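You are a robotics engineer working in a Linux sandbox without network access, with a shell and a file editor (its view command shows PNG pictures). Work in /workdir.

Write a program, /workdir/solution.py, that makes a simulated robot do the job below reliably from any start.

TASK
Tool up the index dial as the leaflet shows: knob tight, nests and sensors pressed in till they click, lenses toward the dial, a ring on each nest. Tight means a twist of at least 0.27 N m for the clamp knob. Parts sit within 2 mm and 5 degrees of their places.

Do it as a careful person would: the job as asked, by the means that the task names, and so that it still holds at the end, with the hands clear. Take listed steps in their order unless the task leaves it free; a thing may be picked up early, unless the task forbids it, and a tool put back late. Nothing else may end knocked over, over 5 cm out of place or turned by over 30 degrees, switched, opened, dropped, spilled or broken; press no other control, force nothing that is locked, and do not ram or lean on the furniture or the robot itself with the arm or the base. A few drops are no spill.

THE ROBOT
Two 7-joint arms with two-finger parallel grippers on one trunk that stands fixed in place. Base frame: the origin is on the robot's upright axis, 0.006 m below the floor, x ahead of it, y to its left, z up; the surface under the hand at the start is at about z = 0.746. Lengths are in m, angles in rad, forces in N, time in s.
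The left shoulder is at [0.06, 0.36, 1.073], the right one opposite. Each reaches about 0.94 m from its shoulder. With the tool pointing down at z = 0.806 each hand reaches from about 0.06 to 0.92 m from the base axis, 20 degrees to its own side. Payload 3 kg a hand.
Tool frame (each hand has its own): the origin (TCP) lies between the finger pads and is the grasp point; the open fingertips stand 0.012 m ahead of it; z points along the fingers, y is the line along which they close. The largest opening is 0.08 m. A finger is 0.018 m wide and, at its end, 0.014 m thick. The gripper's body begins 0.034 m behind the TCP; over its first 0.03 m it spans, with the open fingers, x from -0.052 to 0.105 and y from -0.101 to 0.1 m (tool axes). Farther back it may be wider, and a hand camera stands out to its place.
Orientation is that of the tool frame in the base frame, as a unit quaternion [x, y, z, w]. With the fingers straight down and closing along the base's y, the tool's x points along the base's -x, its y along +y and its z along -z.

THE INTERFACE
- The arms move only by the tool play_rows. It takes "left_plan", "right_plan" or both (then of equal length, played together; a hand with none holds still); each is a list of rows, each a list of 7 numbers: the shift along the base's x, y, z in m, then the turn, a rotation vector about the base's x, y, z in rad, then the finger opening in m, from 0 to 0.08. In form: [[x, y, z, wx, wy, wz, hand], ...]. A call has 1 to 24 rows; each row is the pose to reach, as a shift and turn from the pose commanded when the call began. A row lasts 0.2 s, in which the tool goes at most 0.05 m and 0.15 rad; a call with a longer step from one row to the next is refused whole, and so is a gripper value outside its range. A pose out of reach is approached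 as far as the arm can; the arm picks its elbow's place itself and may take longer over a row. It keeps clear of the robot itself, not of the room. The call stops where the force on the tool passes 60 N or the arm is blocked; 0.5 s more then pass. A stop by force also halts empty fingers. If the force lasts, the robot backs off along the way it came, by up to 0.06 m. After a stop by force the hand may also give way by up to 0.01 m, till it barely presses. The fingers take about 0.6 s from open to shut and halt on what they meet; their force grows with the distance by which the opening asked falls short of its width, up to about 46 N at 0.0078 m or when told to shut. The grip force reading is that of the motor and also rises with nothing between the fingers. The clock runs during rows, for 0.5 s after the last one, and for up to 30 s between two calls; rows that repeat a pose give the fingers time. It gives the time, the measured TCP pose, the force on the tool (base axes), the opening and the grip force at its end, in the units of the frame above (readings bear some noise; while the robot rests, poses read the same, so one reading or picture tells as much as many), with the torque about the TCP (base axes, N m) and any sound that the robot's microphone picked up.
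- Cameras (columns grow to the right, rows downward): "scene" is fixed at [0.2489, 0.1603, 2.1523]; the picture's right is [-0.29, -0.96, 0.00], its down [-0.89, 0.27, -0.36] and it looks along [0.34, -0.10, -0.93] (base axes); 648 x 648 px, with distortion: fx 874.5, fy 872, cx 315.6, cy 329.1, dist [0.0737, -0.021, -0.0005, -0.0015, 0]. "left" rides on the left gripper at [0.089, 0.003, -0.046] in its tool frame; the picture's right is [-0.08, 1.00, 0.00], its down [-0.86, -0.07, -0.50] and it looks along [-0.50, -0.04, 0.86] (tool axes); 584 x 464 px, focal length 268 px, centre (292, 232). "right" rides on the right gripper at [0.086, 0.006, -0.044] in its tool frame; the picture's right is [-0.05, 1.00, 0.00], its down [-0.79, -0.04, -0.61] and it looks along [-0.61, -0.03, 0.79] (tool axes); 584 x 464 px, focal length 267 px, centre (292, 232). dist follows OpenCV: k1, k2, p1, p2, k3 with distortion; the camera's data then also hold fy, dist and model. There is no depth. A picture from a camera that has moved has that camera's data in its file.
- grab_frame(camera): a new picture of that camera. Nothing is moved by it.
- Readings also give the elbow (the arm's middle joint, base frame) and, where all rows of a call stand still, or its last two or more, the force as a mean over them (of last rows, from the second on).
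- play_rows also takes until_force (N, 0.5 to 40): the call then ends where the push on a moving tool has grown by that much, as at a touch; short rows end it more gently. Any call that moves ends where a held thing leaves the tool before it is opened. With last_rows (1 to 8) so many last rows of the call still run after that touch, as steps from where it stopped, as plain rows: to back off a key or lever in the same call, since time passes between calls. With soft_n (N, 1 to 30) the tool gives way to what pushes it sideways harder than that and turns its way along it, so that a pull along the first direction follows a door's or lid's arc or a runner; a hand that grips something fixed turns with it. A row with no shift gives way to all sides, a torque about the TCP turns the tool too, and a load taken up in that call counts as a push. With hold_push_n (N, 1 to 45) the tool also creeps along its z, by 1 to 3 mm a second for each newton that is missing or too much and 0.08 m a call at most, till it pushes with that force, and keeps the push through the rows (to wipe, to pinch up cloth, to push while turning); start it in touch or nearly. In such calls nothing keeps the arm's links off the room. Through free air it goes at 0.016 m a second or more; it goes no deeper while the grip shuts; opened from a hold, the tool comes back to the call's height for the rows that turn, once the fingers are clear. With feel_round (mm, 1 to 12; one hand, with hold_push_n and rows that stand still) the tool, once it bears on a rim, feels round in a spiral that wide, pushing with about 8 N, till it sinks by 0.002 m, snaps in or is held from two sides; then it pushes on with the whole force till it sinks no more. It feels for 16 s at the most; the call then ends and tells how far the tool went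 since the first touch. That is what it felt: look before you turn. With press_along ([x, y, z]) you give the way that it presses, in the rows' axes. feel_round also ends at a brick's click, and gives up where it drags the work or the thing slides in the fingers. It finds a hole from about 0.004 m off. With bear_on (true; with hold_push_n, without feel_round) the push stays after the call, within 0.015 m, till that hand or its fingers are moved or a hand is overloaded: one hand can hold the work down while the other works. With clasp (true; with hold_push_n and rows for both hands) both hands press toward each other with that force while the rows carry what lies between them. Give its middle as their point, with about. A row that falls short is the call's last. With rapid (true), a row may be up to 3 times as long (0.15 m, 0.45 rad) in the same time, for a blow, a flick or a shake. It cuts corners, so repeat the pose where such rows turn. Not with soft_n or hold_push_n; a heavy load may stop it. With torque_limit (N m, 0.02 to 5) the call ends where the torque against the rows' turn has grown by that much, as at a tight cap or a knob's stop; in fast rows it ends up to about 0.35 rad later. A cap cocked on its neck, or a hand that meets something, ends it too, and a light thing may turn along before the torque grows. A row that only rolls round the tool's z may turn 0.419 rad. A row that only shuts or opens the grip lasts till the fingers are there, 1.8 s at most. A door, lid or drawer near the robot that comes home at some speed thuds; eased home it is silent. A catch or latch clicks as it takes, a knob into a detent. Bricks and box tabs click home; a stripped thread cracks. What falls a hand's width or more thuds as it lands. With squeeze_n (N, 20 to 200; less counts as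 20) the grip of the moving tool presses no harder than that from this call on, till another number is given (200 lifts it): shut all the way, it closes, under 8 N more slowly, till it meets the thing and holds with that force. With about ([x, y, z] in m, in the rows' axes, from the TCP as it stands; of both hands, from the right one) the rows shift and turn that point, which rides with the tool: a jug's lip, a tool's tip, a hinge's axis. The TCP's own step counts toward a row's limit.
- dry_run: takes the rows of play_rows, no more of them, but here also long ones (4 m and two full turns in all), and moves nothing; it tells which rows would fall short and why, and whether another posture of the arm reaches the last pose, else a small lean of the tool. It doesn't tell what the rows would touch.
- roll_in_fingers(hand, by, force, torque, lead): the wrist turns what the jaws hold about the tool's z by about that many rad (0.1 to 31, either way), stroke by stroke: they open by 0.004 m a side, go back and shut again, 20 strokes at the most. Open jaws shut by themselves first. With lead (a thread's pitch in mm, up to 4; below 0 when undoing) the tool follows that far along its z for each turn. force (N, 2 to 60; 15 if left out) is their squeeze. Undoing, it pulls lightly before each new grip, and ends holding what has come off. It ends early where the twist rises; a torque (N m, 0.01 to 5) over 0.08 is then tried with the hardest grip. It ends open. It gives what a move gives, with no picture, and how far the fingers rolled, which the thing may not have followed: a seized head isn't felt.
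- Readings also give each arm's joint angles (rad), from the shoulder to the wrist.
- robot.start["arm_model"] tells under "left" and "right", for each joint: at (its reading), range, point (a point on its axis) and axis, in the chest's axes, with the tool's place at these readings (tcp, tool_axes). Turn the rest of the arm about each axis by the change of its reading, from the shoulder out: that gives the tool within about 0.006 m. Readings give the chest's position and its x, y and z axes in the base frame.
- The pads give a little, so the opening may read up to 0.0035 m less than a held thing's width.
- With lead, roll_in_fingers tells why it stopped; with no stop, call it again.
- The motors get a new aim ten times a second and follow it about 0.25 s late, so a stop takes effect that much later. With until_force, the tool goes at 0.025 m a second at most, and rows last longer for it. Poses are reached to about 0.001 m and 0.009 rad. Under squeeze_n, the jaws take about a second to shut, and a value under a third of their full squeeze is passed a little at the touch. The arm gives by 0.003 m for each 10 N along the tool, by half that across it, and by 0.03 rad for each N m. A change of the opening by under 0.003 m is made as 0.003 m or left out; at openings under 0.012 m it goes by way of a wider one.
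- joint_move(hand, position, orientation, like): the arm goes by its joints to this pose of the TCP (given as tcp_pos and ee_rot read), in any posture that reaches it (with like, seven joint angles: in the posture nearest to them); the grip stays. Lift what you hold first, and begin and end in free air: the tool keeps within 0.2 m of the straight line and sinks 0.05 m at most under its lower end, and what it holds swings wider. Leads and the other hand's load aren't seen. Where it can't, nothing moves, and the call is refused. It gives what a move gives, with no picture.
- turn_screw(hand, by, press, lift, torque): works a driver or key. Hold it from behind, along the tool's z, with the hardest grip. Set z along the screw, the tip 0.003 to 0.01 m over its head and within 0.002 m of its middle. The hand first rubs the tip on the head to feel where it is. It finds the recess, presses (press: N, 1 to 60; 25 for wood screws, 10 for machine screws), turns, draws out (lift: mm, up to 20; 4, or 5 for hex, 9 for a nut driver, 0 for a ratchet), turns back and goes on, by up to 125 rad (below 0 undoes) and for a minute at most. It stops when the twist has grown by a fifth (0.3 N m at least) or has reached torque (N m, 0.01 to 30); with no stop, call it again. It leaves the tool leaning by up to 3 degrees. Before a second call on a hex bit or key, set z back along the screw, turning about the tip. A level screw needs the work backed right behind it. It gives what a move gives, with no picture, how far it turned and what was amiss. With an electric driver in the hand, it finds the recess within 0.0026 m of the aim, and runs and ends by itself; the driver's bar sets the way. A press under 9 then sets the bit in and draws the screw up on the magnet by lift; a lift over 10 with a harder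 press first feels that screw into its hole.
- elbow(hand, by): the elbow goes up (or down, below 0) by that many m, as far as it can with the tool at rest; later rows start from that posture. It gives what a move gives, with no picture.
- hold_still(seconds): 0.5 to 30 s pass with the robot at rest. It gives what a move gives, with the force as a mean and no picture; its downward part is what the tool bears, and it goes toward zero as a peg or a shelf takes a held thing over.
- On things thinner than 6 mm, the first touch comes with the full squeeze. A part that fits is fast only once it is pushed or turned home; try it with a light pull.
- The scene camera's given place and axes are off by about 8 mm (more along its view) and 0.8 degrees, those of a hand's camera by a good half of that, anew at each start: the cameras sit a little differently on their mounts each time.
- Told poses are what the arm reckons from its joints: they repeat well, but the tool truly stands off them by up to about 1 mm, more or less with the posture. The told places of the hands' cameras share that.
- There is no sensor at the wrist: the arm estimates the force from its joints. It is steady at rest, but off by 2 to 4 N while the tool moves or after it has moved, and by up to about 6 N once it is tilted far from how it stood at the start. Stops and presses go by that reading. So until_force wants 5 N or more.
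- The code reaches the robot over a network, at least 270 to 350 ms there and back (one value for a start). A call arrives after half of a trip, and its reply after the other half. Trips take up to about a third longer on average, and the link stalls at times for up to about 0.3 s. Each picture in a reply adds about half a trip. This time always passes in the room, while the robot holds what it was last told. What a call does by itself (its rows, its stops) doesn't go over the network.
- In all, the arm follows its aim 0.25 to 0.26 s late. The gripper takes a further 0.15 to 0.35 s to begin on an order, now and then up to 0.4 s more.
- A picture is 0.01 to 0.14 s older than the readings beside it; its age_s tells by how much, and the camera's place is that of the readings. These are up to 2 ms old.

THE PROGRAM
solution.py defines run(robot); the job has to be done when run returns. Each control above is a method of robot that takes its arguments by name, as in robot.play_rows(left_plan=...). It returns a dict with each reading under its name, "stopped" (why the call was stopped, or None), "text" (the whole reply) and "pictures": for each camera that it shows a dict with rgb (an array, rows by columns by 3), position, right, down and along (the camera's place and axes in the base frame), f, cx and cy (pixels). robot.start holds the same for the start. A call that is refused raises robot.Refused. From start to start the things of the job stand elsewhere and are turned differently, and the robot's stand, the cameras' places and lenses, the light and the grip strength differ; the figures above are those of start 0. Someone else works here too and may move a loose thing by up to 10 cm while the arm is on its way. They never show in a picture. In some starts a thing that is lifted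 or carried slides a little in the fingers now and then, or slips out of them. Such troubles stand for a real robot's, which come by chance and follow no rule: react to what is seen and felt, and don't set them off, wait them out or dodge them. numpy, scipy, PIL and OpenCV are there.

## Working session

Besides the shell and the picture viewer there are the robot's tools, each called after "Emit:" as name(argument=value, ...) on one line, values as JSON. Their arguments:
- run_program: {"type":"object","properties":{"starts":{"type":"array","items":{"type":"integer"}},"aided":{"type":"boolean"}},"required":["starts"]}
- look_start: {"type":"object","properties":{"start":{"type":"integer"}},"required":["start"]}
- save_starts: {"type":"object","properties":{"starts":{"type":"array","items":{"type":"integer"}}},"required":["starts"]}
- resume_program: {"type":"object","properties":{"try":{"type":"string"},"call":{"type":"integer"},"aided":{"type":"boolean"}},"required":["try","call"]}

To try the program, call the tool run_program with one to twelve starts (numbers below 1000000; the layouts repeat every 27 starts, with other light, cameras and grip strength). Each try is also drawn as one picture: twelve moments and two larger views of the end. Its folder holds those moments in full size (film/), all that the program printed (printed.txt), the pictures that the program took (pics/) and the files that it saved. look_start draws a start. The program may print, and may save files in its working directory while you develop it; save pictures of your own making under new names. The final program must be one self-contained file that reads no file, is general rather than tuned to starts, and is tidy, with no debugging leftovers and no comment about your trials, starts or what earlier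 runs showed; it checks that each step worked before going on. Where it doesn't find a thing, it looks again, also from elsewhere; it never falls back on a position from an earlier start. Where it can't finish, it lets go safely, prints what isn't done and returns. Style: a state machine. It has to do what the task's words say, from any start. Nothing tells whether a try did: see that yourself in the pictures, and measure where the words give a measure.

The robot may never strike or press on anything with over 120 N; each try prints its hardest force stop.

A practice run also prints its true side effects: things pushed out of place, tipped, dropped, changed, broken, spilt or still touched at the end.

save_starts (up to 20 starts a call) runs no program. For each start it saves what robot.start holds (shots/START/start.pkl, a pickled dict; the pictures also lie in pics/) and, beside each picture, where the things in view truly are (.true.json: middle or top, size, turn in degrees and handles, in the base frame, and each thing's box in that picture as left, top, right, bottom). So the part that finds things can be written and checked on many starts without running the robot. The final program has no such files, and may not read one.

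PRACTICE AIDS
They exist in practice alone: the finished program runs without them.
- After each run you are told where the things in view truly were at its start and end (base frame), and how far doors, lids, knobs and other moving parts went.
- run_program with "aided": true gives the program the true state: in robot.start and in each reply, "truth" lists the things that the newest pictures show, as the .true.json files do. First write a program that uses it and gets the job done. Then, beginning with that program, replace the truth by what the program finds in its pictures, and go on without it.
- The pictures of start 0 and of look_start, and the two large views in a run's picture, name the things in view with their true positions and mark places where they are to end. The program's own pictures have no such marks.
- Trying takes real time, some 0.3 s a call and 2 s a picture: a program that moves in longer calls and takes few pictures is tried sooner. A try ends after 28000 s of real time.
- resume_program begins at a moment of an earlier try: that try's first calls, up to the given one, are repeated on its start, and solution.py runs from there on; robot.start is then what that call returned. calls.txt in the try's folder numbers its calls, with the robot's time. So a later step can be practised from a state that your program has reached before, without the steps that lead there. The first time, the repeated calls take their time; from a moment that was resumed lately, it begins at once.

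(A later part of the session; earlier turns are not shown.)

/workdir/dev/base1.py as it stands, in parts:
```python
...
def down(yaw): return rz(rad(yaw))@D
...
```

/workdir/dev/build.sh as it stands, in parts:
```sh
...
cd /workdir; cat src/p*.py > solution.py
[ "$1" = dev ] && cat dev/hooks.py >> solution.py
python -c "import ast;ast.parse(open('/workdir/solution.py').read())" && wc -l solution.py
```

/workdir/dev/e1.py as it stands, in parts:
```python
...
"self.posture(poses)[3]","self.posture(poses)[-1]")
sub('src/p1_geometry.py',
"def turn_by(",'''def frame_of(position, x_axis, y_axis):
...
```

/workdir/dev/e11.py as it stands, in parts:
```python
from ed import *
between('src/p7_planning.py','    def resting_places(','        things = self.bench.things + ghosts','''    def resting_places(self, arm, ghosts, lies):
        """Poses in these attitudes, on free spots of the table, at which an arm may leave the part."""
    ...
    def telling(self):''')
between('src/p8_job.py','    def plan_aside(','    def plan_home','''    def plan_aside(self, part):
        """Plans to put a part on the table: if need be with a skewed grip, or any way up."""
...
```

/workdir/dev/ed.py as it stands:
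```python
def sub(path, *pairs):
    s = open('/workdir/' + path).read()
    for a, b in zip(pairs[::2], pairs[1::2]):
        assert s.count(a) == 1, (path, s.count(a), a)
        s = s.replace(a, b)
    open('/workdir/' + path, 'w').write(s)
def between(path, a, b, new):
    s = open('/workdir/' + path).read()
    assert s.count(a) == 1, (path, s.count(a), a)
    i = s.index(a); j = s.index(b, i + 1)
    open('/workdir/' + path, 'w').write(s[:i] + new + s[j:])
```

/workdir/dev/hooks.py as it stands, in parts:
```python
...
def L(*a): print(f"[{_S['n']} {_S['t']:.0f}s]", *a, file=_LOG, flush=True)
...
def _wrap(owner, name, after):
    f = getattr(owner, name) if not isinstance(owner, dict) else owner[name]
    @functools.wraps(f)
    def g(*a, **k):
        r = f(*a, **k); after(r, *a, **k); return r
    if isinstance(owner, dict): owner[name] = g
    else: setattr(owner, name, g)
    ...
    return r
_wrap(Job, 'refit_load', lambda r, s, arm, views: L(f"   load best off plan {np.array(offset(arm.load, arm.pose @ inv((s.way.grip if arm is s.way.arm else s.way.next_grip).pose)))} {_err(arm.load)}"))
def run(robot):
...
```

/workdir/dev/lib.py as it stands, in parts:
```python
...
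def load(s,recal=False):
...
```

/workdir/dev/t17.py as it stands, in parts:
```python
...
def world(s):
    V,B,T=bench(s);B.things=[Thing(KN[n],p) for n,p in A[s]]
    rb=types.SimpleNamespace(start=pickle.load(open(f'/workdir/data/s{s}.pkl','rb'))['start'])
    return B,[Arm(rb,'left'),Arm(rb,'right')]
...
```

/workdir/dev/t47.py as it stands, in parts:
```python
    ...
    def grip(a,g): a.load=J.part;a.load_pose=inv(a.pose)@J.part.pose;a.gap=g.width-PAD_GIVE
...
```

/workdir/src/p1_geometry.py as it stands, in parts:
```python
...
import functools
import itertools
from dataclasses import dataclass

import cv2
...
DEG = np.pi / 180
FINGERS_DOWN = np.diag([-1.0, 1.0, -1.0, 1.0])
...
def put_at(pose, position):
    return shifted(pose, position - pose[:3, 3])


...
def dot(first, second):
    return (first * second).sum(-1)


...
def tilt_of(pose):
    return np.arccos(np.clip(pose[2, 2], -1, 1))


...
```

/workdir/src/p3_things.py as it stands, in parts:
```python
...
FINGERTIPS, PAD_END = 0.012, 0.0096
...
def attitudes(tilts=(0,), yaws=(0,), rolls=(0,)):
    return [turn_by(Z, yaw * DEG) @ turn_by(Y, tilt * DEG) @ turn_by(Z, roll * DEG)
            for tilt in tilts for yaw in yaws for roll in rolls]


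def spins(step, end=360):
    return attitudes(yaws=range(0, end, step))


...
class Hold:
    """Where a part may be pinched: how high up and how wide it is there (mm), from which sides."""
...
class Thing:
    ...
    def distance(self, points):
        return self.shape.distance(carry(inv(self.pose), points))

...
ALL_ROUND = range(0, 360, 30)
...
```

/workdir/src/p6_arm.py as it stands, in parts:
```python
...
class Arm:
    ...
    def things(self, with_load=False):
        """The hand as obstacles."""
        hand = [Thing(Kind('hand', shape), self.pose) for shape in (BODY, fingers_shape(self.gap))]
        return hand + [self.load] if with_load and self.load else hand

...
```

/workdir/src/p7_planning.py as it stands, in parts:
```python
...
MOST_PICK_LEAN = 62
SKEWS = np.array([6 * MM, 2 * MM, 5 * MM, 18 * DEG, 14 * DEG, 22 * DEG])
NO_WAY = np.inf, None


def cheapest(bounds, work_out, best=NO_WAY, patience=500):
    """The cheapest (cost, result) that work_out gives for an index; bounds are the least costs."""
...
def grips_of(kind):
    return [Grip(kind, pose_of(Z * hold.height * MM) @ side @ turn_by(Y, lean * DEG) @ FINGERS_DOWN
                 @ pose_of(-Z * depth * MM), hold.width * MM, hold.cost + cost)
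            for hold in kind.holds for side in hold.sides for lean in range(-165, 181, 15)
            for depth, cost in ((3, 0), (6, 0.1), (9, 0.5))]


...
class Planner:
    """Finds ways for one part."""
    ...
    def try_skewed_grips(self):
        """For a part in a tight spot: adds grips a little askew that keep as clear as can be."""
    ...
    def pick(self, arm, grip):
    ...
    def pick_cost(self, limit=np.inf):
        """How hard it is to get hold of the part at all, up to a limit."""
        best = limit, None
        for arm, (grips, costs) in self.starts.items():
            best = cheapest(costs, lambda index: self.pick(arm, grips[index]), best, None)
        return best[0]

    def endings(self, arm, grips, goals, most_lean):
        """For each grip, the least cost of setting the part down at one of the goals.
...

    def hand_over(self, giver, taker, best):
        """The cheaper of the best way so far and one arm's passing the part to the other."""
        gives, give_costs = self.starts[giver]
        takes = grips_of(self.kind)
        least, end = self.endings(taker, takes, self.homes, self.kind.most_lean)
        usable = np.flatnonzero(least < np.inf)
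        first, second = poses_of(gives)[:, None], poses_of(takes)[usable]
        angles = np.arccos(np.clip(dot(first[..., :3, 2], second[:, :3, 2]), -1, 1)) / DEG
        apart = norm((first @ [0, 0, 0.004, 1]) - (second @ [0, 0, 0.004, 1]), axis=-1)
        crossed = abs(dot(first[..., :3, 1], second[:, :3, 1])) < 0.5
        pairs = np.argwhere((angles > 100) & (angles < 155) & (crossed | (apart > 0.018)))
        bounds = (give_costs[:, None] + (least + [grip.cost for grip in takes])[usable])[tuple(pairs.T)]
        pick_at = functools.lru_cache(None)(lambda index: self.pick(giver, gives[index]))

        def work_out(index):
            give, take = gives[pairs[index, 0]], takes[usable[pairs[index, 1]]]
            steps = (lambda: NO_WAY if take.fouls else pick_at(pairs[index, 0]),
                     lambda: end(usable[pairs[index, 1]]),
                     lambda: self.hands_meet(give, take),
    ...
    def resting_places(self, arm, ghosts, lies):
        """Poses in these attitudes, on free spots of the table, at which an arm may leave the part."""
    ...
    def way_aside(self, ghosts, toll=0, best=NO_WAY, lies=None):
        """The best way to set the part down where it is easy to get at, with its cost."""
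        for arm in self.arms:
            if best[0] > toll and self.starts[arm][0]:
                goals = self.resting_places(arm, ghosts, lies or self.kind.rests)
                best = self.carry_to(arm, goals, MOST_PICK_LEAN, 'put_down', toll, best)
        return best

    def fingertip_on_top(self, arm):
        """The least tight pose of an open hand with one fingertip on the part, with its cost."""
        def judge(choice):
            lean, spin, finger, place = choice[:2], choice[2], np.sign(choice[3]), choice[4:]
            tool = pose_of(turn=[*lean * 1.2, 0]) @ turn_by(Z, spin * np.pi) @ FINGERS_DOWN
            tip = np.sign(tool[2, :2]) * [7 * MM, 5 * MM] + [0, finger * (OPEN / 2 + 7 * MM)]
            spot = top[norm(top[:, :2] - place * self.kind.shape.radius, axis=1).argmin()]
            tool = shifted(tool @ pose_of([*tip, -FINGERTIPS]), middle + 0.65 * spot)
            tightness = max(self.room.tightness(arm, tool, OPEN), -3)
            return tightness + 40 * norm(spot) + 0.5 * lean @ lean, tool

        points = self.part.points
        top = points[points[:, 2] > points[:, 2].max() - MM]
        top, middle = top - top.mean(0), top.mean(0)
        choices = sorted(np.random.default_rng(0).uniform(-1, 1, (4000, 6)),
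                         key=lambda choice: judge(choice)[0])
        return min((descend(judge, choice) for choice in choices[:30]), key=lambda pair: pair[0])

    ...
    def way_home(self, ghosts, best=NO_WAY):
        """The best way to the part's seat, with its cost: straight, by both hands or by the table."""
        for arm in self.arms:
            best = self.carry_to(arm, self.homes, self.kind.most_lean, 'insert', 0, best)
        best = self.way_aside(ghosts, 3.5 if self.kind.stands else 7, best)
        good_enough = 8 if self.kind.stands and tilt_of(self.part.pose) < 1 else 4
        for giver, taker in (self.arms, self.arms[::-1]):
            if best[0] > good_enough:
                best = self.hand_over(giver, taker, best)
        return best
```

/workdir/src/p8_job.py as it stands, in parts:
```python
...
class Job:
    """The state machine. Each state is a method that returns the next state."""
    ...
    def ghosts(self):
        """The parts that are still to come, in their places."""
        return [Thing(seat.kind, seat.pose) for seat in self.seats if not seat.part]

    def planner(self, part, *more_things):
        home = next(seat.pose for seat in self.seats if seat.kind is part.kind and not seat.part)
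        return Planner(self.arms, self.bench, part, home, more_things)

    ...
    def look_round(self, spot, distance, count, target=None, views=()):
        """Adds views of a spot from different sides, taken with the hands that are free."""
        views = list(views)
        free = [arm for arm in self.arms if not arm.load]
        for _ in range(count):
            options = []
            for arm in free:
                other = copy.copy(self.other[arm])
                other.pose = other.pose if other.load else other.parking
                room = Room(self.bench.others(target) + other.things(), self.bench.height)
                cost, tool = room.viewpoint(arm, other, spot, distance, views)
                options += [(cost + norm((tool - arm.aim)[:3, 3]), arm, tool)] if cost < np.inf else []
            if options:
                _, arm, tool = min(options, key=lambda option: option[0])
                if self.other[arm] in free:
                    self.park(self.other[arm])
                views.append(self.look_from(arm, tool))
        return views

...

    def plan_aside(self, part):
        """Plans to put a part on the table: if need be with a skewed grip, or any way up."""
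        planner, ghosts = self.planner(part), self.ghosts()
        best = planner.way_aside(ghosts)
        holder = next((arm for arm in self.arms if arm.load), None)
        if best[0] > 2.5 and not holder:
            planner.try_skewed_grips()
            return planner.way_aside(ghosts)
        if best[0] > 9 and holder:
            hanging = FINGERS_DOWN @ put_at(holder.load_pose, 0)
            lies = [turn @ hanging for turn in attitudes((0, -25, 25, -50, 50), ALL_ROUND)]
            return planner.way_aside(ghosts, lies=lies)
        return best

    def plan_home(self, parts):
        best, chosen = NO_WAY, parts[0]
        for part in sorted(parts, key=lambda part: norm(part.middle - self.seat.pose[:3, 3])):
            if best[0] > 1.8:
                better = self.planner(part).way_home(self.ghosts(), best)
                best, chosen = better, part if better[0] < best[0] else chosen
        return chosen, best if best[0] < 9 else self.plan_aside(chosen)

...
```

```bash
cd /workdir && cat dev/t47.py; cat src/p3_things.py
```

```text
"""ideal-execution run of the planning chain, with parts scattered at random"""
from t17 import *
def scatter(J,t,rng,drop):
    B=J.bench;O=B.others(t)
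    for _ in range(200):
        if drop:
            tilts={DOWEL:[90,180,100],NEST:[35,180,90,120,0],KNOB:[180,55,0],RING:[0],WASHER:[0],PLATE:[0]}.get(t.kind)
            lie=turn_by(Z,rng.uniform(0,7))@(turn_by(Y,rng.choice(tilts)*DEG) if tilts else t.kind.rests[rng.integers(48)])
            u=rng.uniform();m=t.middle*u+(1-u)*J.seat.pose[:3,3]+rng.normal(size=3)*.04
        else: lie=put_at(t.pose,0);m=t.middle+heading(rng.uniform(0,7))*rng.uniform(.04,.1)
        q=t.at(shifted(lie,m-carry(lie,t.shape.middle)));q.pose[2,3]+=B.height-q.points[:,2].min()
        if B.inland[tuple(((m-CELLS[0,0])[:2]/CELL).astype(int))]>.02 and min(o.distance(q.points).min() for o in O)>(.002 if drop else .006):
            t.pose=q.pose;settle(t);return True
def f(a):
    s,seed=a;rng=np.random.default_rng([s,seed]);B,arms=world(s);rb=arms[0].robot;rb.Refused=KeyError;J=Job(rb);J.bench=B;J.indexer.part=B.things[0];r='';T0=time.time()
    for a in J.arms: a.pose=a.aim=a.parking
    def go(a,g,direct=False):
        if not direct and norm(a.aim-g)>1e-3: J.room(a).route(a,g)
        a.pose=a.aim=g
        if a.load: a.load.pose=g@a.load_pose
    def park(a): go(a,a.parking)
    def grip(a,g): a.load=J.part;a.load_pose=inv(a.pose)@J.part.pose;a.gap=g.width-PAD_GIVE
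    line='';hit=False
    while J.seat:
        t0=time.time()
        try:
            n=J.choose().__name__;w=J.way;t=J.part
            if n=='finish' or J.plans>9: raise Trouble('loop')
            if n=='study': J.studied.append(t);continue
            if seed and not hit and n=='pick' and t.kind is not PLATE and rng.uniform()<(.2 if t.kind is RING else .5):
                hit=True;d=rng.uniform()<.6
                if scatter(J,t,rng,d): line+=f" {'DROP' if d else 'MOVE'}{(carry(inv(B.things[0].pose),t.middle)[:2]*1000).round()}t{tilt_of(t.pose)/DEG:.0f}";continue
            if n=='drag':
                c,w=J.planner(t).way_dragged()
                if not w: raise Trouble('no drag')
                line+=' drag';park(J.other[w.arm]);w.arm.gap=OPEN;go(w.arm,w.pick.back(.012));t.pose=w.goal;go(w.arm,w.arm.parking,True);continue
            a=w.arm;line+=f' {t.kind.name[:2]}:{a.name[0]}-{w.step[:4]}'+(f'[{time.time()-t0:.0f}s]' if time.time()-t0>15 else '');park(J.other[a])
            if n=='pick': a.gap=w.pick.opening;go(a,w.pick.back());go(a,w.pick.pose,True);grip(a,w.grip);go(a,w.pick.back(),True)
            if w.step=='put_down': go(a,w.end.back(.025));a.load=None;t.pose=w.goal;a.gap=w.end.opening;go(a,w.end.back(.063),True)
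            if w.step=='hand_over':
                b=J.other[a];go(a,w.end.pose);b.gap=w.take.opening;go(b,w.take.back());go(b,w.take.pose,True);grip(b,w.next_grip);a.load=None;a.gap=w.end.opening;go(a,w.end.back(),True)
            if w.step=='insert':
                go(a,a.tool_for(w.goal,t.kind.entry+12));out=a.tool_for(w.goal,t.kind.entry+44);a.load=None;a.gap=w.end.opening;t.pose=w.goal;go(a,out,True)
                if t.kind.pressed and all(J.room(b,t).pressing(b,carry(J.seat.pose,Z*t.shape.corners[:,2].max()))[1] is None for b in J.arms): line+=' NOPRESS!'
            else: continue
        except Trouble as e:
            line+=f' FAIL({t.kind.name}: {e})';pickle.dump(([(q.kind.name,q.pose) for q in B.things],B.things.index(t),[B.things.index(q.part) if q.part else None for q in J.seats],[(a.pose,a.gap,a.load_pose if a.load else None) for a in J.arms]),open(f'/workdir/data/f{s}_{seed}_{J.seats.index(J.seat)}.pkl','wb'));line+=f'#{J.seats.index(J.seat)}'
            for a in J.arms: a.load=None;a.pose=a.aim=a.parking
            if t.kind is not J.seat.kind: t.pose=J.planner(t).resting_places(J.arms[0],J.ghosts(),t.kind.rests)[0];J.plans=0;continue
            t.pose=J.seat.pose
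        J.seat.part=t;J.part=None;J.plans=0
        if 'FAIL' in line or 'NOPR' in line or line.count(':')>3 or 'drag' in line or 's]' in line: r+=' |'+line
        line='';hit=False
    print(s,seed,f'{time.time()-T0:.0f}s',r,flush=True)
if __name__=='__main__': Pool(2).map(f,eval(sys.argv[1]),1)


# ---------------------------------------------------------------------------
# The hand, in the tool's frame
# ---------------------------------------------------------------------------

OPEN = 0.08
FINGERTIPS, PAD_END = 0.012, 0.0096
PALM = Prism(rectangle(41, 202), -105, -35)
BODY = Shape(
    PALM, Prism(np.array([(-31, -105), (31, -105), (19, -36), (-19, -36)]), -55, 55, turn=X * np.pi / 2),
    Prism(rectangle(24, 32, -41), -82, -46),  # plug
    Prism(circle(17.5, 91, -65), -13, 13, turn=X * np.pi / 2),  # camera, then its bracket
    Prism(np.array([(20, -110), (80, -76), (80, -63), (20, -85)]), -6, 6, turn=X * np.pi / 2),
    Prism(circle(46), -152, -105), Prism(rectangle(64, 180), -152, -105),  # wrist
    Prism(circle(70), -300, -152))
# The forearm's frame lies in the wrist, with x along the forearm and y to the side where it bulges.
FOREARM_SHAPE = Shape(Prism(circle(54), -56, 112, turn=-X * np.pi / 2),
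                      Prism(circle(40), 112, 133, turn=-X * np.pi / 2),
                      Prism(rectangle(260, 170, -130, 30), -40, 40))


@functools.lru_cache(None)
def hand_shape(gap, tips, *palm):
    prisms = list(palm)
    for outline, half_width in (([(-tips, 0), (6, 0), (6, 14.5), (-tips, 14.5)], 9),
                                ([(6, 7.5), (23, 17), (23, 26.5), (6, 16)], 10),
                                ([(22, 11), (40, 3), (40, 26.5), (22, 26.5)], 11)):
        outline = np.array(outline) + [0, gap / 2]
        for side in (outline, outline[::-1] * [1, -1]):
            prisms.append(Prism(side, -half_width, half_width, turn=Y * np.pi / 2))
    return Shape(*prisms)


def fingers_shape(gap):
    return hand_shape(round(gap / MM), FINGERTIPS / MM)


def hand_in_picture(gap):
    """What a hand's own camera sees of it."""
    return hand_shape(round(gap / MM), 10, PALM)


# ---------------------------------------------------------------------------
# The things of the job; each one's frame has its origin in the middle of its foot
# ---------------------------------------------------------------------------

def around(count, radius, first=0):
    """Places evenly spaced on a circle; the first one's angle is in degrees."""
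    return [radius * heading((first + i * 360 / count) * DEG)[:2] for i in range(count)]


def attitudes(tilts=(0,), yaws=(0,), rolls=(0,)):
    return [turn_by(Z, yaw * DEG) @ turn_by(Y, tilt * DEG) @ turn_by(Z, roll * DEG)
            for tilt in tilts for yaw in yaws for roll in rolls]


def spins(step, end=360):
    return attitudes(yaws=range(0, end, step))


@dataclass(eq=False)
class Hold:
    """Where a part may be pinched: how high up and how wide it is there (mm), from which sides."""
    height: float
    width: float
    sides: list
    cost: float = 0


@dataclass(eq=False)
class Kind:
    name: str
    shape: Shape
    lies: list = ()       # the attitudes it may be found in, the usual one first
    shade: int = METAL    # the shade that gives a small part away
    twins: list = ()      # turns that only its details tell apart
    holds: list = ()
    fits: list = ()       # the ways round in which it fits its seat
    rests: list = tuple(spins(30))  # the attitudes in which it may be put on the table
    is_round: bool = False
    either_way_up: bool = False
    most_lean: float = 46  # of the tool at the seat, in degrees
    entry: float = 0      # how far above its seat it begins to go in, in mm
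    lead_in: float = 2.5  # how much farther it has to go to be surely in, in mm
    push: float = 18      # the push that takes it home, in N
    pressed: bool = False

    @property
    def stands(self):
        """Whether it can be put on the table the same way up as in its seat."""
        return tilt_of(self.rests[0]) < 0.1

    def telling(self):
        """The points that have the shade which gives the part away."""
        return self.shape.skin[self.shape.skin_shades == self.shade, 0]


class Thing:
    def __init__(self, kind, pose):
        self.kind, self.shape, self.pose = kind, kind.shape, pose

    @property
    def middle(self):
        return carry(self.pose, self.shape.middle)

    @property
    def points(self):
        return carry(self.pose, self.shape.points)

    def distance(self, points):
        return self.shape.distance(carry(inv(self.pose), points))

    def at(self, pose):
        return Thing(self.kind, pose)


FLANGE = 64
POSTS = [(118, 38), (118, -38)]
DOWEL_HOLES = around(2, 40)
NEST_HOLES = around(6, 71.9, 30)
ALL_ROUND = range(0, 360, 30)

PADS = Kind('pads', Shape(*(Prism(rectangle(0.2, 9.1, 8.9, y), -5.7, 9.6, BLACK, 0)
                            for y in (-44.55, 44.55))))
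INDEXER = Kind(
    'indexer',
    Shape(Prism(rectangle(195, 160, 36.5), 0, 10, bevel=0.5),
          Prism(rectangle(113, 110), 10, 48, bevel=3),
          Prism(circle(52), 52, FLANGE, bevel=0.5, holes=[(4, *place) for place in DOWEL_HOLES]),
          Prism(circle(10), 64, 88), Prism(circle(3.8), 88, 110),
          Prism(circle(18, -31.5), 56, 101, turn=Y * np.pi / 2),
          *(Prism(rectangle(18, 28, x, y), 10, 67.5, METAL, 0.6, [(2.6, x, y - 7), (2.6, x, y + 7)])
            for x, y in POSTS),
          *(Prism(circle(4.8, x, y), 10, 14.5) for x in (-50, 122) for y in (-69, 69))),
    attitudes(yaws=range(-90, 91, 3)))
LEAFLET = Kind(
    'leaflet',
    Shape(Prism(np.array([(0, 0), (165, 0), (160, 261), (0, 5)]), -210, 210, turn=X * np.pi / 2)),
    attitudes(yaws=range(-90, 91, 2)))
RING_TRAY = Kind(
    'ring tray',
    Shape(Prism(rectangle(110, 166), 0, 6, BLACK),
          *(Prism(circle(13, x, y), 6, 16) for x in (-29, 29) for y in (-58, 0, 58))),
    spins(4, 180))
NEST_TRAY = Kind('nest tray', Shape(Prism(rectangle(110, 166), 0, 14.2, WHITE)), spins(4, 180))
RACK = Kind('rack', Shape(Prism(rectangle(40, 190), 0, 24.3, WHITE)),
            attitudes((0, 90), range(0, 180, 4)))
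PLATE = Kind(
    'dial plate',
    Shape(Prism(circle(95), 0, 8, GREY, 0.5, [(4, *place) for place in DOWEL_HOLES]
                + [(8.1, *place) for place in NEST_HOLES]),
          Prism(circle(22), 8, 26, holes=[(10, 0, 0)])),
    spins(5, 180), holds=[Hold(21, 44, spins(15))], fits=spins(180), most_lean=31,
    entry=46, lead_in=26)
DOWEL = Kind(
    'dowel', Shape(Prism(circle(3.9), 0, 18), Prism(circle(7), 18, 38, BLACK)),
    attitudes((0, 180)) + attitudes((45, 90, 135), ALL_ROUND), BLACK,
    holds=[Hold(27, 14, spins(15)), Hold(35, 14, spins(15), 0.5), Hold(17, 14, spins(15), 0.8)],
    fits=spins(15), is_round=True, entry=18, push=45, pressed=True)
WASHER = Kind(
    'washer', Shape(Prism(circle(17), 0, 8.8, YELLOW, 0.6, [(4.3, 0, 0)])),
    attitudes() + attitudes((35, 80), ALL_ROUND), YELLOW,
    holds=[Hold(4.6, 34, spins(15)), Hold(7, 34, spins(15), 0.5)],
    fits=spins(15), is_round=True, either_way_up=True, entry=20, lead_in=4)
KNOB = Kind(
    'knob',
    Shape(Prism(circle(8), 0, 16.6, BLACK), Prism(circle(17, lobes=2.5), 16.6, 28.5, BLACK, 0.7)),
    attitudes((0, 180), (0, 18, 36, 54)) + attitudes((55, 90, 140), ALL_ROUND, (36,)), BLACK,
    holds=[Hold(22, 38, spins(36)), Hold(7, 16, spins(18), 1)],
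    fits=spins(15), most_lean=10, entry=10.5, lead_in=0.8, push=10)
SENSOR = Kind(
    'sensor',
    Shape(Prism(rectangle(15.6, 24), 10, 44, YELLOW),
          Prism(rectangle(20, 18, -31), -8, -7.7, LENS, 0, turn=Y * np.pi / 2),
          Prism(circle(2.1, 0, -7), 0, 10, GREY), Prism(circle(2.1, 0, 7), 0, 10, GREY)),
    attitudes((90,), range(0, 180, 15), (0, 90, 180, 270)) + attitudes((180,), ALL_ROUND), YELLOW,
    twins=[pose_of(Z * 0.027, axis * np.pi) @ pose_of(-Z * 0.027) for axis in (X, Y, Z)],
    holds=[Hold(height, width, attitudes(yaws=yaws), cost + more)
           for height, cost in ((27, 0), (17, 0.1), (37, 0.1), (12, 0.6), (42, 0.6))
           for width, yaws, more in ((24, (0, 180), 0), (16, (90, 270), 0.2))]
    + [Hold(22, 44, attitudes((90,), (0,), (90, 270)), 1.5)],
    fits=attitudes(), rests=attitudes((90,), ALL_ROUND, (0, 90, 180, 270)),
    entry=10, lead_in=4, push=45, pressed=True)
NEST = Kind(
    'nest',
    Shape(Prism(circle(8), 0, 8), Prism(circle(18.9), 8, 19, BLACK), Prism(circle(13.5), 19, 24),
          Prism(circle(10.7), 24, 32.5, bevel=0), Prism(circle(9), 32.5, 34.4, bevel=0)),
    attitudes((0, 180)) + attitudes((35, 90, 120), ALL_ROUND), BLACK,
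    holds=[Hold(13.5, 38, spins(15)), Hold(17, 38, spins(15), 0.3), Hold(29, 22, spins(15), 0.9)],
    fits=spins(15), is_round=True, entry=8, push=45, pressed=True)
RING = Kind(
    'ring', Shape(Prism(circle(16.1), 0, 7.2, WHITE, 1.2, [(10.7, 0, 0)])),
    attitudes() + attitudes((35, 80), ALL_ROUND), WHITE,
    holds=[Hold(4.2, 32, spins(15)), Hold(6, 32, spins(15), 0.5)],
    fits=spins(15), is_round=True, either_way_up=True, entry=10.4, lead_in=4)

STOCK = {INDEXER: 1, PLATE: 1, LEAFLET: 1, RING_TRAY: 1, NEST_TRAY: 1, RACK: 1,
         RING: 6, SENSOR: 2, WASHER: 1, KNOB: 1, NEST: 6, DOWEL: 2}
```

```bash
cd /workdir && cat dev/t17.py | head -40; cat dev/ed.py; cat > dev/t48.py <<'EOF'
from t17 import *
s,seed,k=eval(sys.argv[1])
B,arms=world(s);rb=arms[0].robot;rb.Refused=KeyError;J=Job(rb);J.bench=B;J.indexer.part=B.things[0]
th,ti,seats,am=pickle.load(open(f'/workdir/data/f{s}_{seed}_{k}.pkl','rb'))
for q,(n,p) in zip(B.things,th): assert q.kind.name==n;q.pose=p
for q,i in zip(J.seats,seats): q.part=None if i is None else B.things[i]
t=B.things[ti]
for a,(p,g,lp) in zip(J.arms,am):
    a.pose=a.aim=p;a.gap=g
    if lp is not None: a.load=t;a.load_pose=lp
np.set_printoptions(precision=1,suppress=True,linewidth=200)
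if __name__=='__main__':
    print(t.kind.name,t.middle*1000,tilt_of(t.pose)/DEG,B.height)
    for q in B.things:
        d=q.distance(t.points).min()
        if q is not t and d<.08: print('  ',q.kind.name,q.middle*1000,round(d*1000))
    P=J.planner(t);print('pick',P.pick_cost(),[len(P.starts[a][0]) for a in J.arms])
    for a in J.arms:
        g,c=P.starts[a];print(a.name,cheapest(c,lambda i:P.pick(a,g[i]),patience=None)[0],[p[:3,3]*1000 for p in P.resting_places(a,J.ghosts(),t.kind.rests)[::12]])
    print(P.way_aside(J.ghosts())[0],P.way_home(J.ghosts())[0])
EOF
cd dev && timeout 500 python t48.py 66,1,2
```

```text
from lib import *
from multiprocessing import Pool
import types
cv2.setNumThreads(1)
A=pickle.load(open('../data/all.pkl','rb'))
def world(s):
    V,B,T=bench(s);B.things=[Thing(KN[n],p) for n,p in A[s]]
    rb=types.SimpleNamespace(start=pickle.load(open(f'/workdir/data/s{s}.pkl','rb'))['start'])
    return B,[Arm(rb,'left'),Arm(rb,'right')]
def lean(p): return round(180-tilt_of(p)/DEG)
def txt(c,w,t0):
    if w is None: return 'NONE!'
    return f"{w.arm.name[0]}{w.step[0]}{c:.1f}({lean(w.pick.pose)},{lean(w.end.pose)},w{w.grip.width*1000:.0f}+{(w.pick.opening-w.grip.width)*1000:.0f})"+(f'[{time.time()-t0:.0f}s]' if time.time()-t0>3 else '')
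def f(s):
    B,arms=world(s);I=B.things[0].pose;r=f'{s}'
    L=[(PLATE,(0,0,64))]+[(DOWEL,(*p,54)) for p in DOWEL_HOLES]+[(WASHER,(0,0,90)),(KNOB,(0,0,99.5))]+[(SENSOR,(*p,57.5)) for p in POSTS]+[(NEST,(*p,64)) for p in NEST_HOLES]+[(RING,(*p,88.5)) for p in NEST_HOLES]
    G=[Thing(k,I@pose_of(np.array(p)*MM)) for k,p in L];done=[]
    for t in B.things[6:]:
        if norm((t.middle-carry(I,X*.04))[:2])<.22:
            home=[g.pose for g in G if g.kind is t.kind][0];t0=time.time()
            a,b=Planner(arms,B,t,home).pick_cost(),Planner(arms,B,t,home,more_things=G).pick_cost()
            if b>a+.8 or a==np.inf:
                c,w=Planner(arms,B,t,home).way_aside(G);r+=f' CLEAR {t.kind.name} {a:.1f}>{b:.1f} '+txt(c,w,t0)
                if w: t.pose=w.goal
    for g in G:
        t0=time.time();best=NO_WAY;bt=None
        for t in B.others(*done):
            if t.kind is g.kind:
                c=Planner(arms,B,t,g.pose).way_home(G,best)
                if c[0]<best[0]: best,bt=c,t
                if best[0]<3: break
        if best[0]>2.5 or time.time()-t0>3: r+=f' {g.kind.name[:2]}:'+txt(*best,t0)
        if bt: bt.pose=g.pose;done.append(bt)
    print(r,flush=True)
if __name__=='__main__': Pool(2).map(f,eval(sys.argv[1]),1)
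def sub(path, *pairs):
    s = open('/workdir/' + path).read()
    for a, b in zip(pairs[::2], pairs[1::2]):
        assert s.count(a) == 1, (path, s.count(a), a)
        s = s.replace(a, b)
    open('/workdir/' + path, 'w').write(s)
def between(path, a, b, new):
    s = open('/workdir/' + path).read()
    assert s.count(a) == 1, (path, s.count(a), a)
    i = s.index(a); j = s.index(b, i + 1)
    open('/workdir/' + path, 'w').write(s[:i] + new + s[j:])
dowel [535.4 873.  765.8] 180.0 0.7467814405353509
pick 0.31976247973899596 [1027, 0]
left 0.31976247973899596 [array([515. , 585. , 746.8]), array([500. , 675. , 746.8])]
right inf [array([710. ,  15. , 746.8]), array([755. ,  45. , 746.8])]
inf inf
```

```bash
cd /workdir && cat > dev/e12.py <<'EOF'
from ed import *
sub('src/p7_planning.py',
'''    def hand_over(self, giver, taker, best):
        """The cheaper of the best way so far and one arm's passing the part to the other."""
        gives, give_costs = self.starts[giver]
        takes = grips_of(self.kind)
        least, end = self.endings(taker, takes, self.homes, self.kind.most_lean)
''','''    def hand_over(self, giver, taker, goals, most_lean, best):
        """The cheaper of the best way so far and passing the part to an arm that reaches a goal."""
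        gives, give_costs = self.starts[giver]
        takes = grips_of(self.kind)
        least, end = self.endings(taker, takes, goals, most_lean)
''',
'''                best = self.hand_over(giver, taker, best)
''','''                best = self.hand_over(giver, taker, self.homes, self.kind.most_lean, best)
''',
'''    def fingertip_on_top(self, arm):''','''    def way_turned_over(self, ghosts):
        """The best way to pass the part to the other hand, for that to set it down."""
        best = NO_WAY
        for giver, taker in (self.arms, self.arms[::-1]):
            goals = self.resting_places(taker, ghosts, self.kind.rests)
            best = self.hand_over(giver, taker, goals, MOST_PICK_LEAN, best)
        return best

    def fingertip_on_top(self, arm):''')
between('src/p8_job.py','    def plan_aside(self, part):','    def plan_home(','''    def plan_aside(self, part):
        """Plans to put a part on the table: if need be askew, by both hands or any way up."""
        planner, ghosts = self.planner(part), self.ghosts()
        best = planner.way_aside(ghosts)
        holder = next((arm for arm in self.arms if arm.load), None)
        if best[0] > 2.5 and not holder:
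            planner.try_skewed_grips()
            best = planner.way_aside(ghosts)
        if best[0] > 9:
            best = min(best, planner.way_turned_over(ghosts), key=cost_of)
        if best[0] > 9 and holder:
            hanging = FINGERS_DOWN @ put_at(holder.load_pose, 0)
            lies = [turn @ hanging for turn in attitudes((0, -25, 25, -50, 50), ALL_ROUND)]
            return planner.way_aside(ghosts, lies=lies)
        return best

''')
sub('src/p7_planning.py','NO_WAY = np.inf, None\n','NO_WAY = np.inf, None\ncost_of = operator.itemgetter(0)\n',
'key=lambda pair: pair[0])','key=cost_of)')
sub('src/p8_job.py','key=lambda option: option[0])','key=cost_of)')
sub('src/p1_geometry.py','import itertools\n','import itertools\nimport operator\n')
sub('dev/hooks.py','''_wrap(Job, 'refit_load', lambda r, s, arm, views: L(f"''','''_wrap(Job, 'refit_load', lambda r, s, arm, views: s.way and (arm is s.way.arm or s.way.next_grip) and L(f"''')
EOF
cd dev && python e12.py && ./build.sh dev && grep -n "lambda.*\[0\]" ../src/*.py; cat lib.py | head -30; cat >> t48.py <<'EOF'
    t0=time.time();c,w=J.plan_aside(t);print(c,w and w.step,time.time()-t0)
EOF
timeout 500 python t48.py 66,1,2
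```

```text
2404 solution.py
../src/p5_bench.py:192:        poses = [pose for _, pose in sorted(guesses, key=lambda guess: -guess[0])[:6]]
../src/p5_bench.py:201:        return max(found, key=lambda pair: pair[0])
../src/p5_bench.py:228:        for _, foot, height in sorted(peaks, key=lambda peak: -peak[0]):
../src/p5_bench.py:241:        least_glare = sorted(views, key=lambda view: -colour_match(thing, [view], others)[0][0])
../src/p5_bench.py:261:        guesses[1:] = sorted(guesses[1:], key=lambda guess: -guess[0])[:len(guesses) // 8]
../src/p5_bench.py:263:                            key=lambda pair: pair[0])
../src/p5_bench.py:288:        for belief, thing in sorted(unsure, key=lambda pair: -pair[0])[:2 * self.missing(kind)]:
../src/p7_planning.py:284:            judges.sort(key=lambda judge: judge(square)[0])
../src/p7_planning.py:465:                         key=lambda choice: judge(choice)[0])
../src/p8_job.py:486:        arm = min(self.arms, key=lambda arm: options[arm][0] + 3 * norm(arm.aim[:3, 3] - top))
"""exec'd library for offline work:  from lib import *"""
import os
os.environ.setdefault('OMP_NUM_THREADS','1');os.environ.setdefault('OPENBLAS_NUM_THREADS','1')
import glob,pickle,sys,time
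from PIL import Image
for _f in sorted(glob.glob('/workdir/src/p*.py')): exec(compile(open(_f).read(),_f,'exec'))
np.set_printoptions(precision=2,suppress=True,linewidth=200)
def tool_of(o,n): return pose_of(o[n+'_tcp_pos'],Rotation.from_quat(o[n+'_ee_rot']).as_rotvec())
def load(s,recal=False):
    D=pickle.load(open(f'/workdir/data/s{s}.pkl','rb'));st=D['start']
    C={n:Camera(tool_of(st,n),st['pictures'][n]) for n in('left','right')}
    V=[]
    for n,tag,o,p,t in D['log']:
        v=View(C[n],p,o[n+'_finger_gap']);v.tag=tag;v.arm=n;V.append(v)
    f=f'/workdir/data/c{s}.pkl'
    if recal or not os.path.exists(f):
        P=calibrate(list(C.values()),[v for v in V if v.tag!='hover']);pickle.dump(([c.error for c in C.values()],P),open(f,'wb'))
    E,P=pickle.load(open(f,'rb'))
    for c,e in zip(C.values(),E): c.error=e
    for v in V: v.pose=v.told@v.camera.error
    T={}
    for t in st['truth']+[t for l in D['log'] for t in l[4]]: T.setdefault((t['name'],tuple(np.round(t['centre'],2))),t)
    return V,C,P,list(T.values())
def tile(v,things,centre,r=.03,size=320,others=(),gamma=.7,fingers=False):
    u=v.project(centre);r=r*v.focal/v.depth(centre);k=size/2/r
    M=np.array([[-1/k,0,u[0]+r],[0,-1/k,u[1]+r]]);im=cv2.warpAffine(v.rgb,M,(size,size),flags=cv2.INTER_CUBIC|cv2.WARP_INVERSE_MAP)
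    im=(255*(im/255.)**gamma).astype(np.uint8)
    def dots(P,c):
        for p in (u+r-v.project(P))*k: cv2.circle(im,(int(p[0]*16),int(p[1]*16)),14,c,-1,cv2.LINE_AA,4)
    for t in things: dots(v.edges_of(t,[o for o in list(things)+list(others) if o is not t])[0],(255,0,0))
dowel [535.4 873.  765.8] 180.0 0.7467814405353509
pick 0.31976247973899596 [1027, 0]
left 0.31976247973899596 [array([515. , 585. , 746.8]), array([500. , 675. , 746.8])]
right inf [array([710. ,  15. , 746.8]), array([755. ,  45. , 746.8])]
inf inf
inf None 8.13713002204895
```

```bash
cd /workdir && cat src/p6_arm.py
```

```text
# ---------------------------------------------------------------------------
# An arm with its hand and camera
# ---------------------------------------------------------------------------

UPPER_ARM, FOREARM, FOREARM_KINK = 0.3266, 0.3928, 0.211
WRIST_OFFSET, HAND_LENGTH = 0.088, 0.207
WRIST, PALM_MIDDLE = np.array([[0, 0, -HAND_LENGTH, 1], [0, 0, -0.07, 1]])
TWIST_MIDDLE, TWIST_SPAN = -0.785, 2.76
GIVE_ALONG, GIVE_ACROSS = 0.31 * MM, 0.21 * MM  # of the tool, for each N
JOINT_GIVE = 0.00043  # rad for each N m
PAD_GIVE = 1.3 * MM
TOUCH = 8
TIGHT, PITCH = 0.5, 1.25  # of the knob, in N m and mm


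class OutOfReach(Trouble):
    """An arm's joints, the other arm or things in the way keep it from a pose."""


class Arm:
    def __init__(self, robot, name):
        self.robot, self.name = robot, name
        self.side = 1 if name == 'left' else -1
        self.model = {key: np.array(value) for key, value in robot.start['arm_model'][name].items()}
        self.shoulder = self.model['point'][0] + robot.start['chest position']
        self.load, self.load_pose = None, None
        self.clicked, self.way_out, self.failed = False, None, []
        self.read(robot.start)
        self.aim, self.opening = self.pose, OPEN
        self.camera = Camera(self.pose, robot.start['pictures'][name])
        self.parking = shifted(FINGERS_DOWN, self.shoulder + [0.16, 0.26 * self.side, 0.03])

    def read(self, reply):
        self.pose = pose_of(reply[f'{self.name}_tcp_pos'],
                            Rotation.from_quat(reply[f'{self.name}_ee_rot']).as_rotvec())
        self.gap = reply[f'{self.name}_finger_gap']
        self.force = np.array(reply[f'{self.name}_wrist_force'])
        self.joints = np.array(reply[f'{self.name}_joint angles'])
        self.clicked |= 'snap' in reply['text'] or 'click' in reply['text']
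        if self.load:
            self.load.pose = self.pose @ self.load_pose

    def things(self, with_load=False):
        """The hand as obstacles."""
        hand = [Thing(Kind('hand', shape), self.pose) for shape in (BODY, fingers_shape(self.gap))]
        return hand + [self.load] if with_load and self.load else hand

    def posture(self, poses):
        """For tool poses, with the elbow up: the wrist's place, the forearm's direction,
        and the wrist's roll, bend and twist."""
        across, closing, along, places = poses[:, :3].transpose(2, 0, 1)
        flange = places - along * HAND_LENGTH - self.shoulder
        forearm = unit(flange * [1, 1, 0])
        for _ in range(3):
            offset = unit(forearm - along * dot(forearm, along)[:, None])
            wrist = flange - offset * WRIST_OFFSET
            stretch, line = norm(wrist, axis=1), unit(wrist)
            dip = FOREARM_KINK + np.arccos(np.clip(
                (stretch ** 2 + FOREARM ** 2 - UPPER_ARM ** 2) / (2 * stretch * FOREARM), -1, 1))
            sideways = unit(np.cross(Z, line))
            forearm = line * np.cos(dip)[:, None] + np.cross(sideways, line) * np.sin(dip)[:, None]
        roll = np.arctan2(dot(along, sideways), dot(along, np.cross(sideways, forearm)))
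        twist = -self.side * np.arctan2(dot(offset, closing), -dot(offset, across))
        bend = np.arccos(np.clip(dot(forearm, along), -1, 1))
        return wrist, forearm, roll, bend, TWIST_MIDDLE + wrap(twist - TWIST_MIDDLE)

    def forearm_at(self, tool):
        (wrist,), (forearm,), *_ = self.posture(tool[None])
        bulge = unit(np.cross(tool[:3, 2], forearm)) * self.side
        return frame_of(self.shoulder + wrist, forearm, bulge)

    def reserves(self, poses):
        """What is left to each of the arm's limits at tool poses; 1 is a fair margin."""
        poses = np.reshape(poses, (-1, 4, 4))
        wrist, _, roll, bend, twist = self.posture(poses)
        stretch, on_the_way_up = norm([wrist, np.maximum(wrist, [-1, -1, 0])], axis=2)
        to_other = np.min([norm((poses @ point)[:, :2] - self.shoulder[:2] * [1, -1], axis=1)
                           for point in (WRIST, PALM_MIDDLE)], axis=0)
        return np.array([(UPPER_ARM + FOREARM - stretch) / 0.008, (on_the_way_up - 0.22) / 0.02,
                         (1.9 - abs(roll)) / 0.15, (bend - 0.2) / 0.08, (2.8 - bend) / 0.15,
                         (TWIST_SPAN - abs(twist - TWIST_MIDDLE)) / 0.2, (to_other - 0.3) / 0.02])

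    def distrust(self, poses):
        """The cost of tool poses for being like those that have failed."""
        return sum(1.5 * ramp(norm(poses[..., :3, :3] - pose[:3, :3], axis=(-2, -1))
                              + 12 * norm(poses[..., :2, 3] - pose[:2, 3], axis=-1), 1.2, 0.3)
                   for pose in self.failed)

    def strain(self, poses, spare=0.45):
        """How awkward tool poses are for the arm; infinite where too little is to spare."""
        reserves = self.reserves(poses)
        costs = (0.6 / np.maximum(reserves, 0.5)).sum(0) + self.distrust(np.array(poses))
        return np.where(reserves.min(0) > spare, costs, np.inf)

    def give(self, force):
        """The shift and the turn by which the tool gives way to a force."""
        frame, lines, along = np.eye(4), [], self.pose[:3, 2]
        angles = self.joints - self.model['at']
        for point, axis, angle in zip(self.model['point'], self.model['axis'], angles):
            lines.append((carry(frame, point), frame[:3, :3] @ axis))
            frame = frame @ pose_of(point, axis * angle) @ pose_of(-point)
        points, axes = np.transpose(lines, (1, 0, 2))
        levers = np.cross(axes, carry(frame, self.model['tcp']) - points)
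        bends = JOINT_GIVE * levers @ force
        own = GIVE_ACROSS * force + (GIVE_ALONG - GIVE_ACROSS) * (along @ force) * along
        return own + bends @ levers, bends @ axes

    def path(self, *corners, pace=0.04):
        """Poses from the aim on by way of the corners, turning the way the wrist can."""
        poses = np.array([self.aim, *corners])
        states = []
        for pose, twist in zip(poses, self.posture(poses)[-1]):
            lean = swing(-Z, pose[:3, 2])
            yaw = bearing(-(pose_of(turn=-lean) @ pose)[:3, 0])
            rough_yaw = bearing(pose[:3, 3] - self.shoulder) + self.side * twist
            states.append(np.r_[pose[:3, 3], lean, rough_yaw + wrap(yaw - rough_yaw)])
        steps = []
        for first, last in zip(states, states[1:]):
            change = last - first
            count = max(norm(change[:3]) / pace, (norm(change[3:6]) + abs(change[6])) / 0.14)
            if count > 1e-3:
                steps += steps[-1:] + list(np.linspace(first, last, int(count) + 2)[1:])
        return [pose_of(step[:3], step[3:6]) @ turn_by(Z, step[6]) @ FINGERS_DOWN for step in steps]

    def play(self, poses, may_touch=False, **options):
        """Goes through the poses. Tells whether a touch ended the move."""
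        for first in range(0, len(poses), 20):
            batch = poses[first:first + 20]
            rows = np.array([[*(pose - self.aim)[:3, 3], *turn_between(self.aim, pose), self.opening]
                             for pose in batch])
            reply = self.robot.play_rows(**{f'{self.name}_plan': rows.tolist()}, **options)
            self.read(reply)
            start, self.aim, stop = self.aim, batch[-1], reply['stopped'] or ''
            if 'as was asked' in stop:
                way = unit((self.aim - start)[:3, 3])
                self.aim = shifted(self.aim, way * (way @ (self.pose - self.aim)[:3, 3]))
            elif stop or 'out of reach' in reply['text']:
                self.aim = self.pose
            self.check_load()
            if may_touch and ('as was asked' in stop or 'passed its limit' in stop):
                return True
            if stop:
                raise Trouble(f'the {self.name} arm was {stop}')
            if norm((self.aim - batch[-1]) * [1, 1, 1, 8]) > 0.04:
                raise OutOfReach(f'a pose is out of the reach of the {self.name} arm')
        return False

    def holds_load(self):
        return self.gap > 5 * MM

    def check_load(self):
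        if self.load and not self.holds_load():
            raise Trouble(f'the {self.load.kind.name} left the {self.name} hand')

    def tool_for(self, pose, lift=0):
        """The tool pose that puts the load so many mm above a pose."""
        return shifted(pose, Z * lift * MM) @ inv(self.load_pose)

    def go(self, *corners):
        """Moves through free air. Where the arm can't go on, it goes back a little."""
        poses = [self.aim, *self.path(*corners, pace=0.025 if self.load else 0.04)]
        try:
            self.play(poses[1:])
        except OutOfReach:
            reached = norm(np.array(poses) - self.pose, axis=(1, 2)).argmin()
            self.play(self.path(*poses[reached::-1][:4]))
            raise
        self.follow_drift()

    def follow_drift(self):
        """Keeps the aim in step with the readings while nothing bears on the tool."""
        drift = (self.pose - self.aim)[:3, 3]
        share = 1 if norm(drift) > 2 * MM else 0.2
        self.aim = moved(self.aim, drift * share, turn_between(self.aim, self.pose) * share)

    def raise_elbow(self):
        """Brings the elbow back up where it has swung out to a side."""
        if abs(self.joints[2]) > 0.35:
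            self.read(self.robot.elbow(hand=self.name, by=0.2))
            self.follow_drift()
            self.check_load()

    def feel_to(self, goal, force=TOUCH, pace=3 * MM):
        """Moves slowly in a straight line. Tells whether it touched something on the way."""
        return self.play(self.path(goal, pace=pace), may_touch=True, until_force=force)

    def feel_in(self, access):
        """Goes in to an access's pose, with a second try after a touch. Tells whether it got there."""
        for force in (TOUCH, TOUCH + 4):
            if not self.feel_to(access.pose, force):
                return True
            if norm((self.pose - access.pose)[:3, 3]) < 2.5 * MM:
                self.play([shifted(self.aim, access.side * 0.7 * MM)])
                return True
        return False

    def feel_round(self):
        """Feels in a spiral for the hole or peg on whose rim the load bears."""
        self.read(self.robot.play_rows(**{f'{self.name}_plan': [[0] * 6 + [self.opening]] * 10},
                                       hold_push_n=12, feel_round=3.5, press_along=[0, 0, -1]))
        self.aim = self.pose
        self.check_load()

    def push_down(self, force, rest, done):
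        """Pushes straight down, ever harder, till a force or a condition is met; then eases off."""
        slack = self.aim
        for _ in range(30):
            load = self.force - rest
            sideways = np.clip(load - np.clip(load, -1.5, 1.5), -5, 5) * [1, 1, 0] * GIVE_ALONG
            slack = shifted(slack, sideways + Z * (self.pose - slack)[2, 3])
            if load[2] > force - 2.5 or done():
                break
            push = -Z * min(force + 1, max(load[2], 0) + 9)
            self.play(self.path(moved(slack, *self.give(push)), pace=1.2 * MM), may_touch=True)
        self.play(self.path(slack), may_touch=True)

    def screw_on(self):
        """Turns the load on for a while, and lets go. Tells whether it has come tight."""
        reply = self.robot.roll_in_fingers(hand=self.name, by=31, force=20, torque=TIGHT, lead=PITCH)
        self.load = None
        self.read(reply)
        self.aim, self.opening = self.pose, min(self.gap, OPEN)
        return 'rose to the torque' in (reply['stopped'] or '')

    def set_opening(self, opening):
        if abs(opening - self.opening) > 1e-4:
            self.opening = opening
            self.play([self.aim])

    def grip(self, part, width):
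        self.set_opening(0)
        if not 0.7 * width - 2 * MM < self.gap + PAD_GIVE < width + 6 * MM:
            raise Trouble(f'the {self.name} hand did not get hold of the {part.kind.name}')
        self.load, self.load_pose = part, inv(self.pose) @ part.pose

    def let_go(self, opening):
        self.load = None
        self.set_opening(min(opening, OPEN))

    def leave(self):
        """Goes back out of a close place."""
        way_out, self.way_out = self.way_out, None
        if way_out is not None:
            self.go(put_at(self.aim, way_out))

    def rest(self):
        self.read(self.robot.hold_still(seconds=1))

    def look(self):
        picture = self.robot.grab_frame(camera=self.name)['pictures'][self.name]
        return View(self.camera, picture, self.gap)
```

```bash
cd /workdir/dev && python - <<'EOF'
from ed import *
sub('src/p3_things.py','''    holds=[Hold(27, 14, spins(15)), Hold(35, 14, spins(15), 0.5), Hold(17, 14, spins(15), 0.8)],
''','''    holds=[Hold(27, 14, spins(15)), Hold(35, 14, spins(15), 0.5), Hold(17, 14, spins(15), 0.8),
           Hold(7, 8, spins(30), 1.5)],
''')
EOF
timeout 500 python t48.py 66,1,2
```

```text
dowel [535.4 873.  765.8] 180.0 0.7467814405353509
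pick 0.31976247973899596 [1197, 0]
left 0.31976247973899596 [array([515. , 585. , 746.8]), array([500. , 675. , 746.8])]
right inf [array([710. ,  15. , 746.8]), array([755. ,  45. , 746.8])]
inf inf
inf None 8.669733047485352
```

```bash
cd /workdir/dev && cat > t49.py <<'EOF'
from t48 import *
P=J.planner(t);L,R=J.arms
print('home',P.homes[0][:3,3])
goals=P.resting_places(R,J.ghosts(),t.kind.rests)
takes=grips_of(t.kind);least,end=P.endings(R,takes,goals,62);print((least<np.inf).sum())
import collections
cnt=collections.Counter()
hm=Planner.hands_meet
def hm2(g,k):
    r=hm(g,k);cnt[('meet',round(g.width*1000),round(k.width*1000),r[0]<np.inf)]+=1;return r
Planner.hands_meet=staticmethod(hm2)
mp=Planner.meeting_place
def mp2(s,*a):
    r=mp(s,*a);cnt[('place',r[0]<np.inf)]+=1;return r
Planner.meeting_place=mp2
print(P.hand_over(L,R,goals,62,NO_WAY)[0],cnt)
g,c=P.starts[L]
print(collections.Counter((round(q.width*1000),q.fouls,P.pick(L,q)[0]<np.inf) for q in g))
EOF
timeout 500 python t49.py 66,1,2
```

```text
home [0.6 0.3 0.8]
2268
inf Counter({('meet', 14, 14, False): 9519})
Counter({(14, np.False_, np.False_): 550, (14, np.False_, np.True_): 476, (8, np.False_, np.True_): 101, (8, np.True_, False): 60, (8, np.False_, np.False_): 9, (14, np.True_, False): 1})
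```

```bash
cd /workdir/dev && python - <<'EOF'
from ed import *
sub('src/p7_planning.py','''        crossed = abs(dot(first[..., :3, 1], second[:, :3, 1])) < 0.5
''','''        widths = np.maximum.outer([grip.width for grip in gives], [takes[i].width for i in usable])
        crossed = (abs(dot(first[..., :3, 1], second[:, :3, 1])) < 0.5) & (widths > FINGER_WIDTH)
''','(crossed | (apart > 0.018))','(crossed | (apart > FINGER_WIDTH))')
sub('src/p3_things.py','FINGERTIPS, PAD_END = 0.012, 0.0096\n','FINGERTIPS, PAD_END, FINGER_WIDTH = 0.012, 0.0096, 0.018\n')
EOF
timeout 500 python t49.py 66,1,2; timeout 400 python t47.py "[(66,1),(54,2)]"
```

```text
home [0.6 0.3 0.8]
2268
5.2029346636532 Counter({('meet', 14, 14, np.False_): 1261, ('meet', 14, 14, np.True_): 748, ('place', True): 748})
Counter({(14, np.False_, np.False_): 550, (14, np.False_, np.True_): 476, (8, np.False_, np.True_): 101, (8, np.True_, False): 60, (8, np.False_, np.False_): 9, (14, np.True_, False): 1})
66 1 243s  | DROP[-107.    2.]t35 ne:l-put_[18s] ne:l-put_ di:l-inse | DROP[ -48. -345.]t180 ne:r-hand[56s] ne:l-inse | MOVE[ 89. 248.]t90 ne:l-hand[15s] ne:r-put_ ne:l-inse
```

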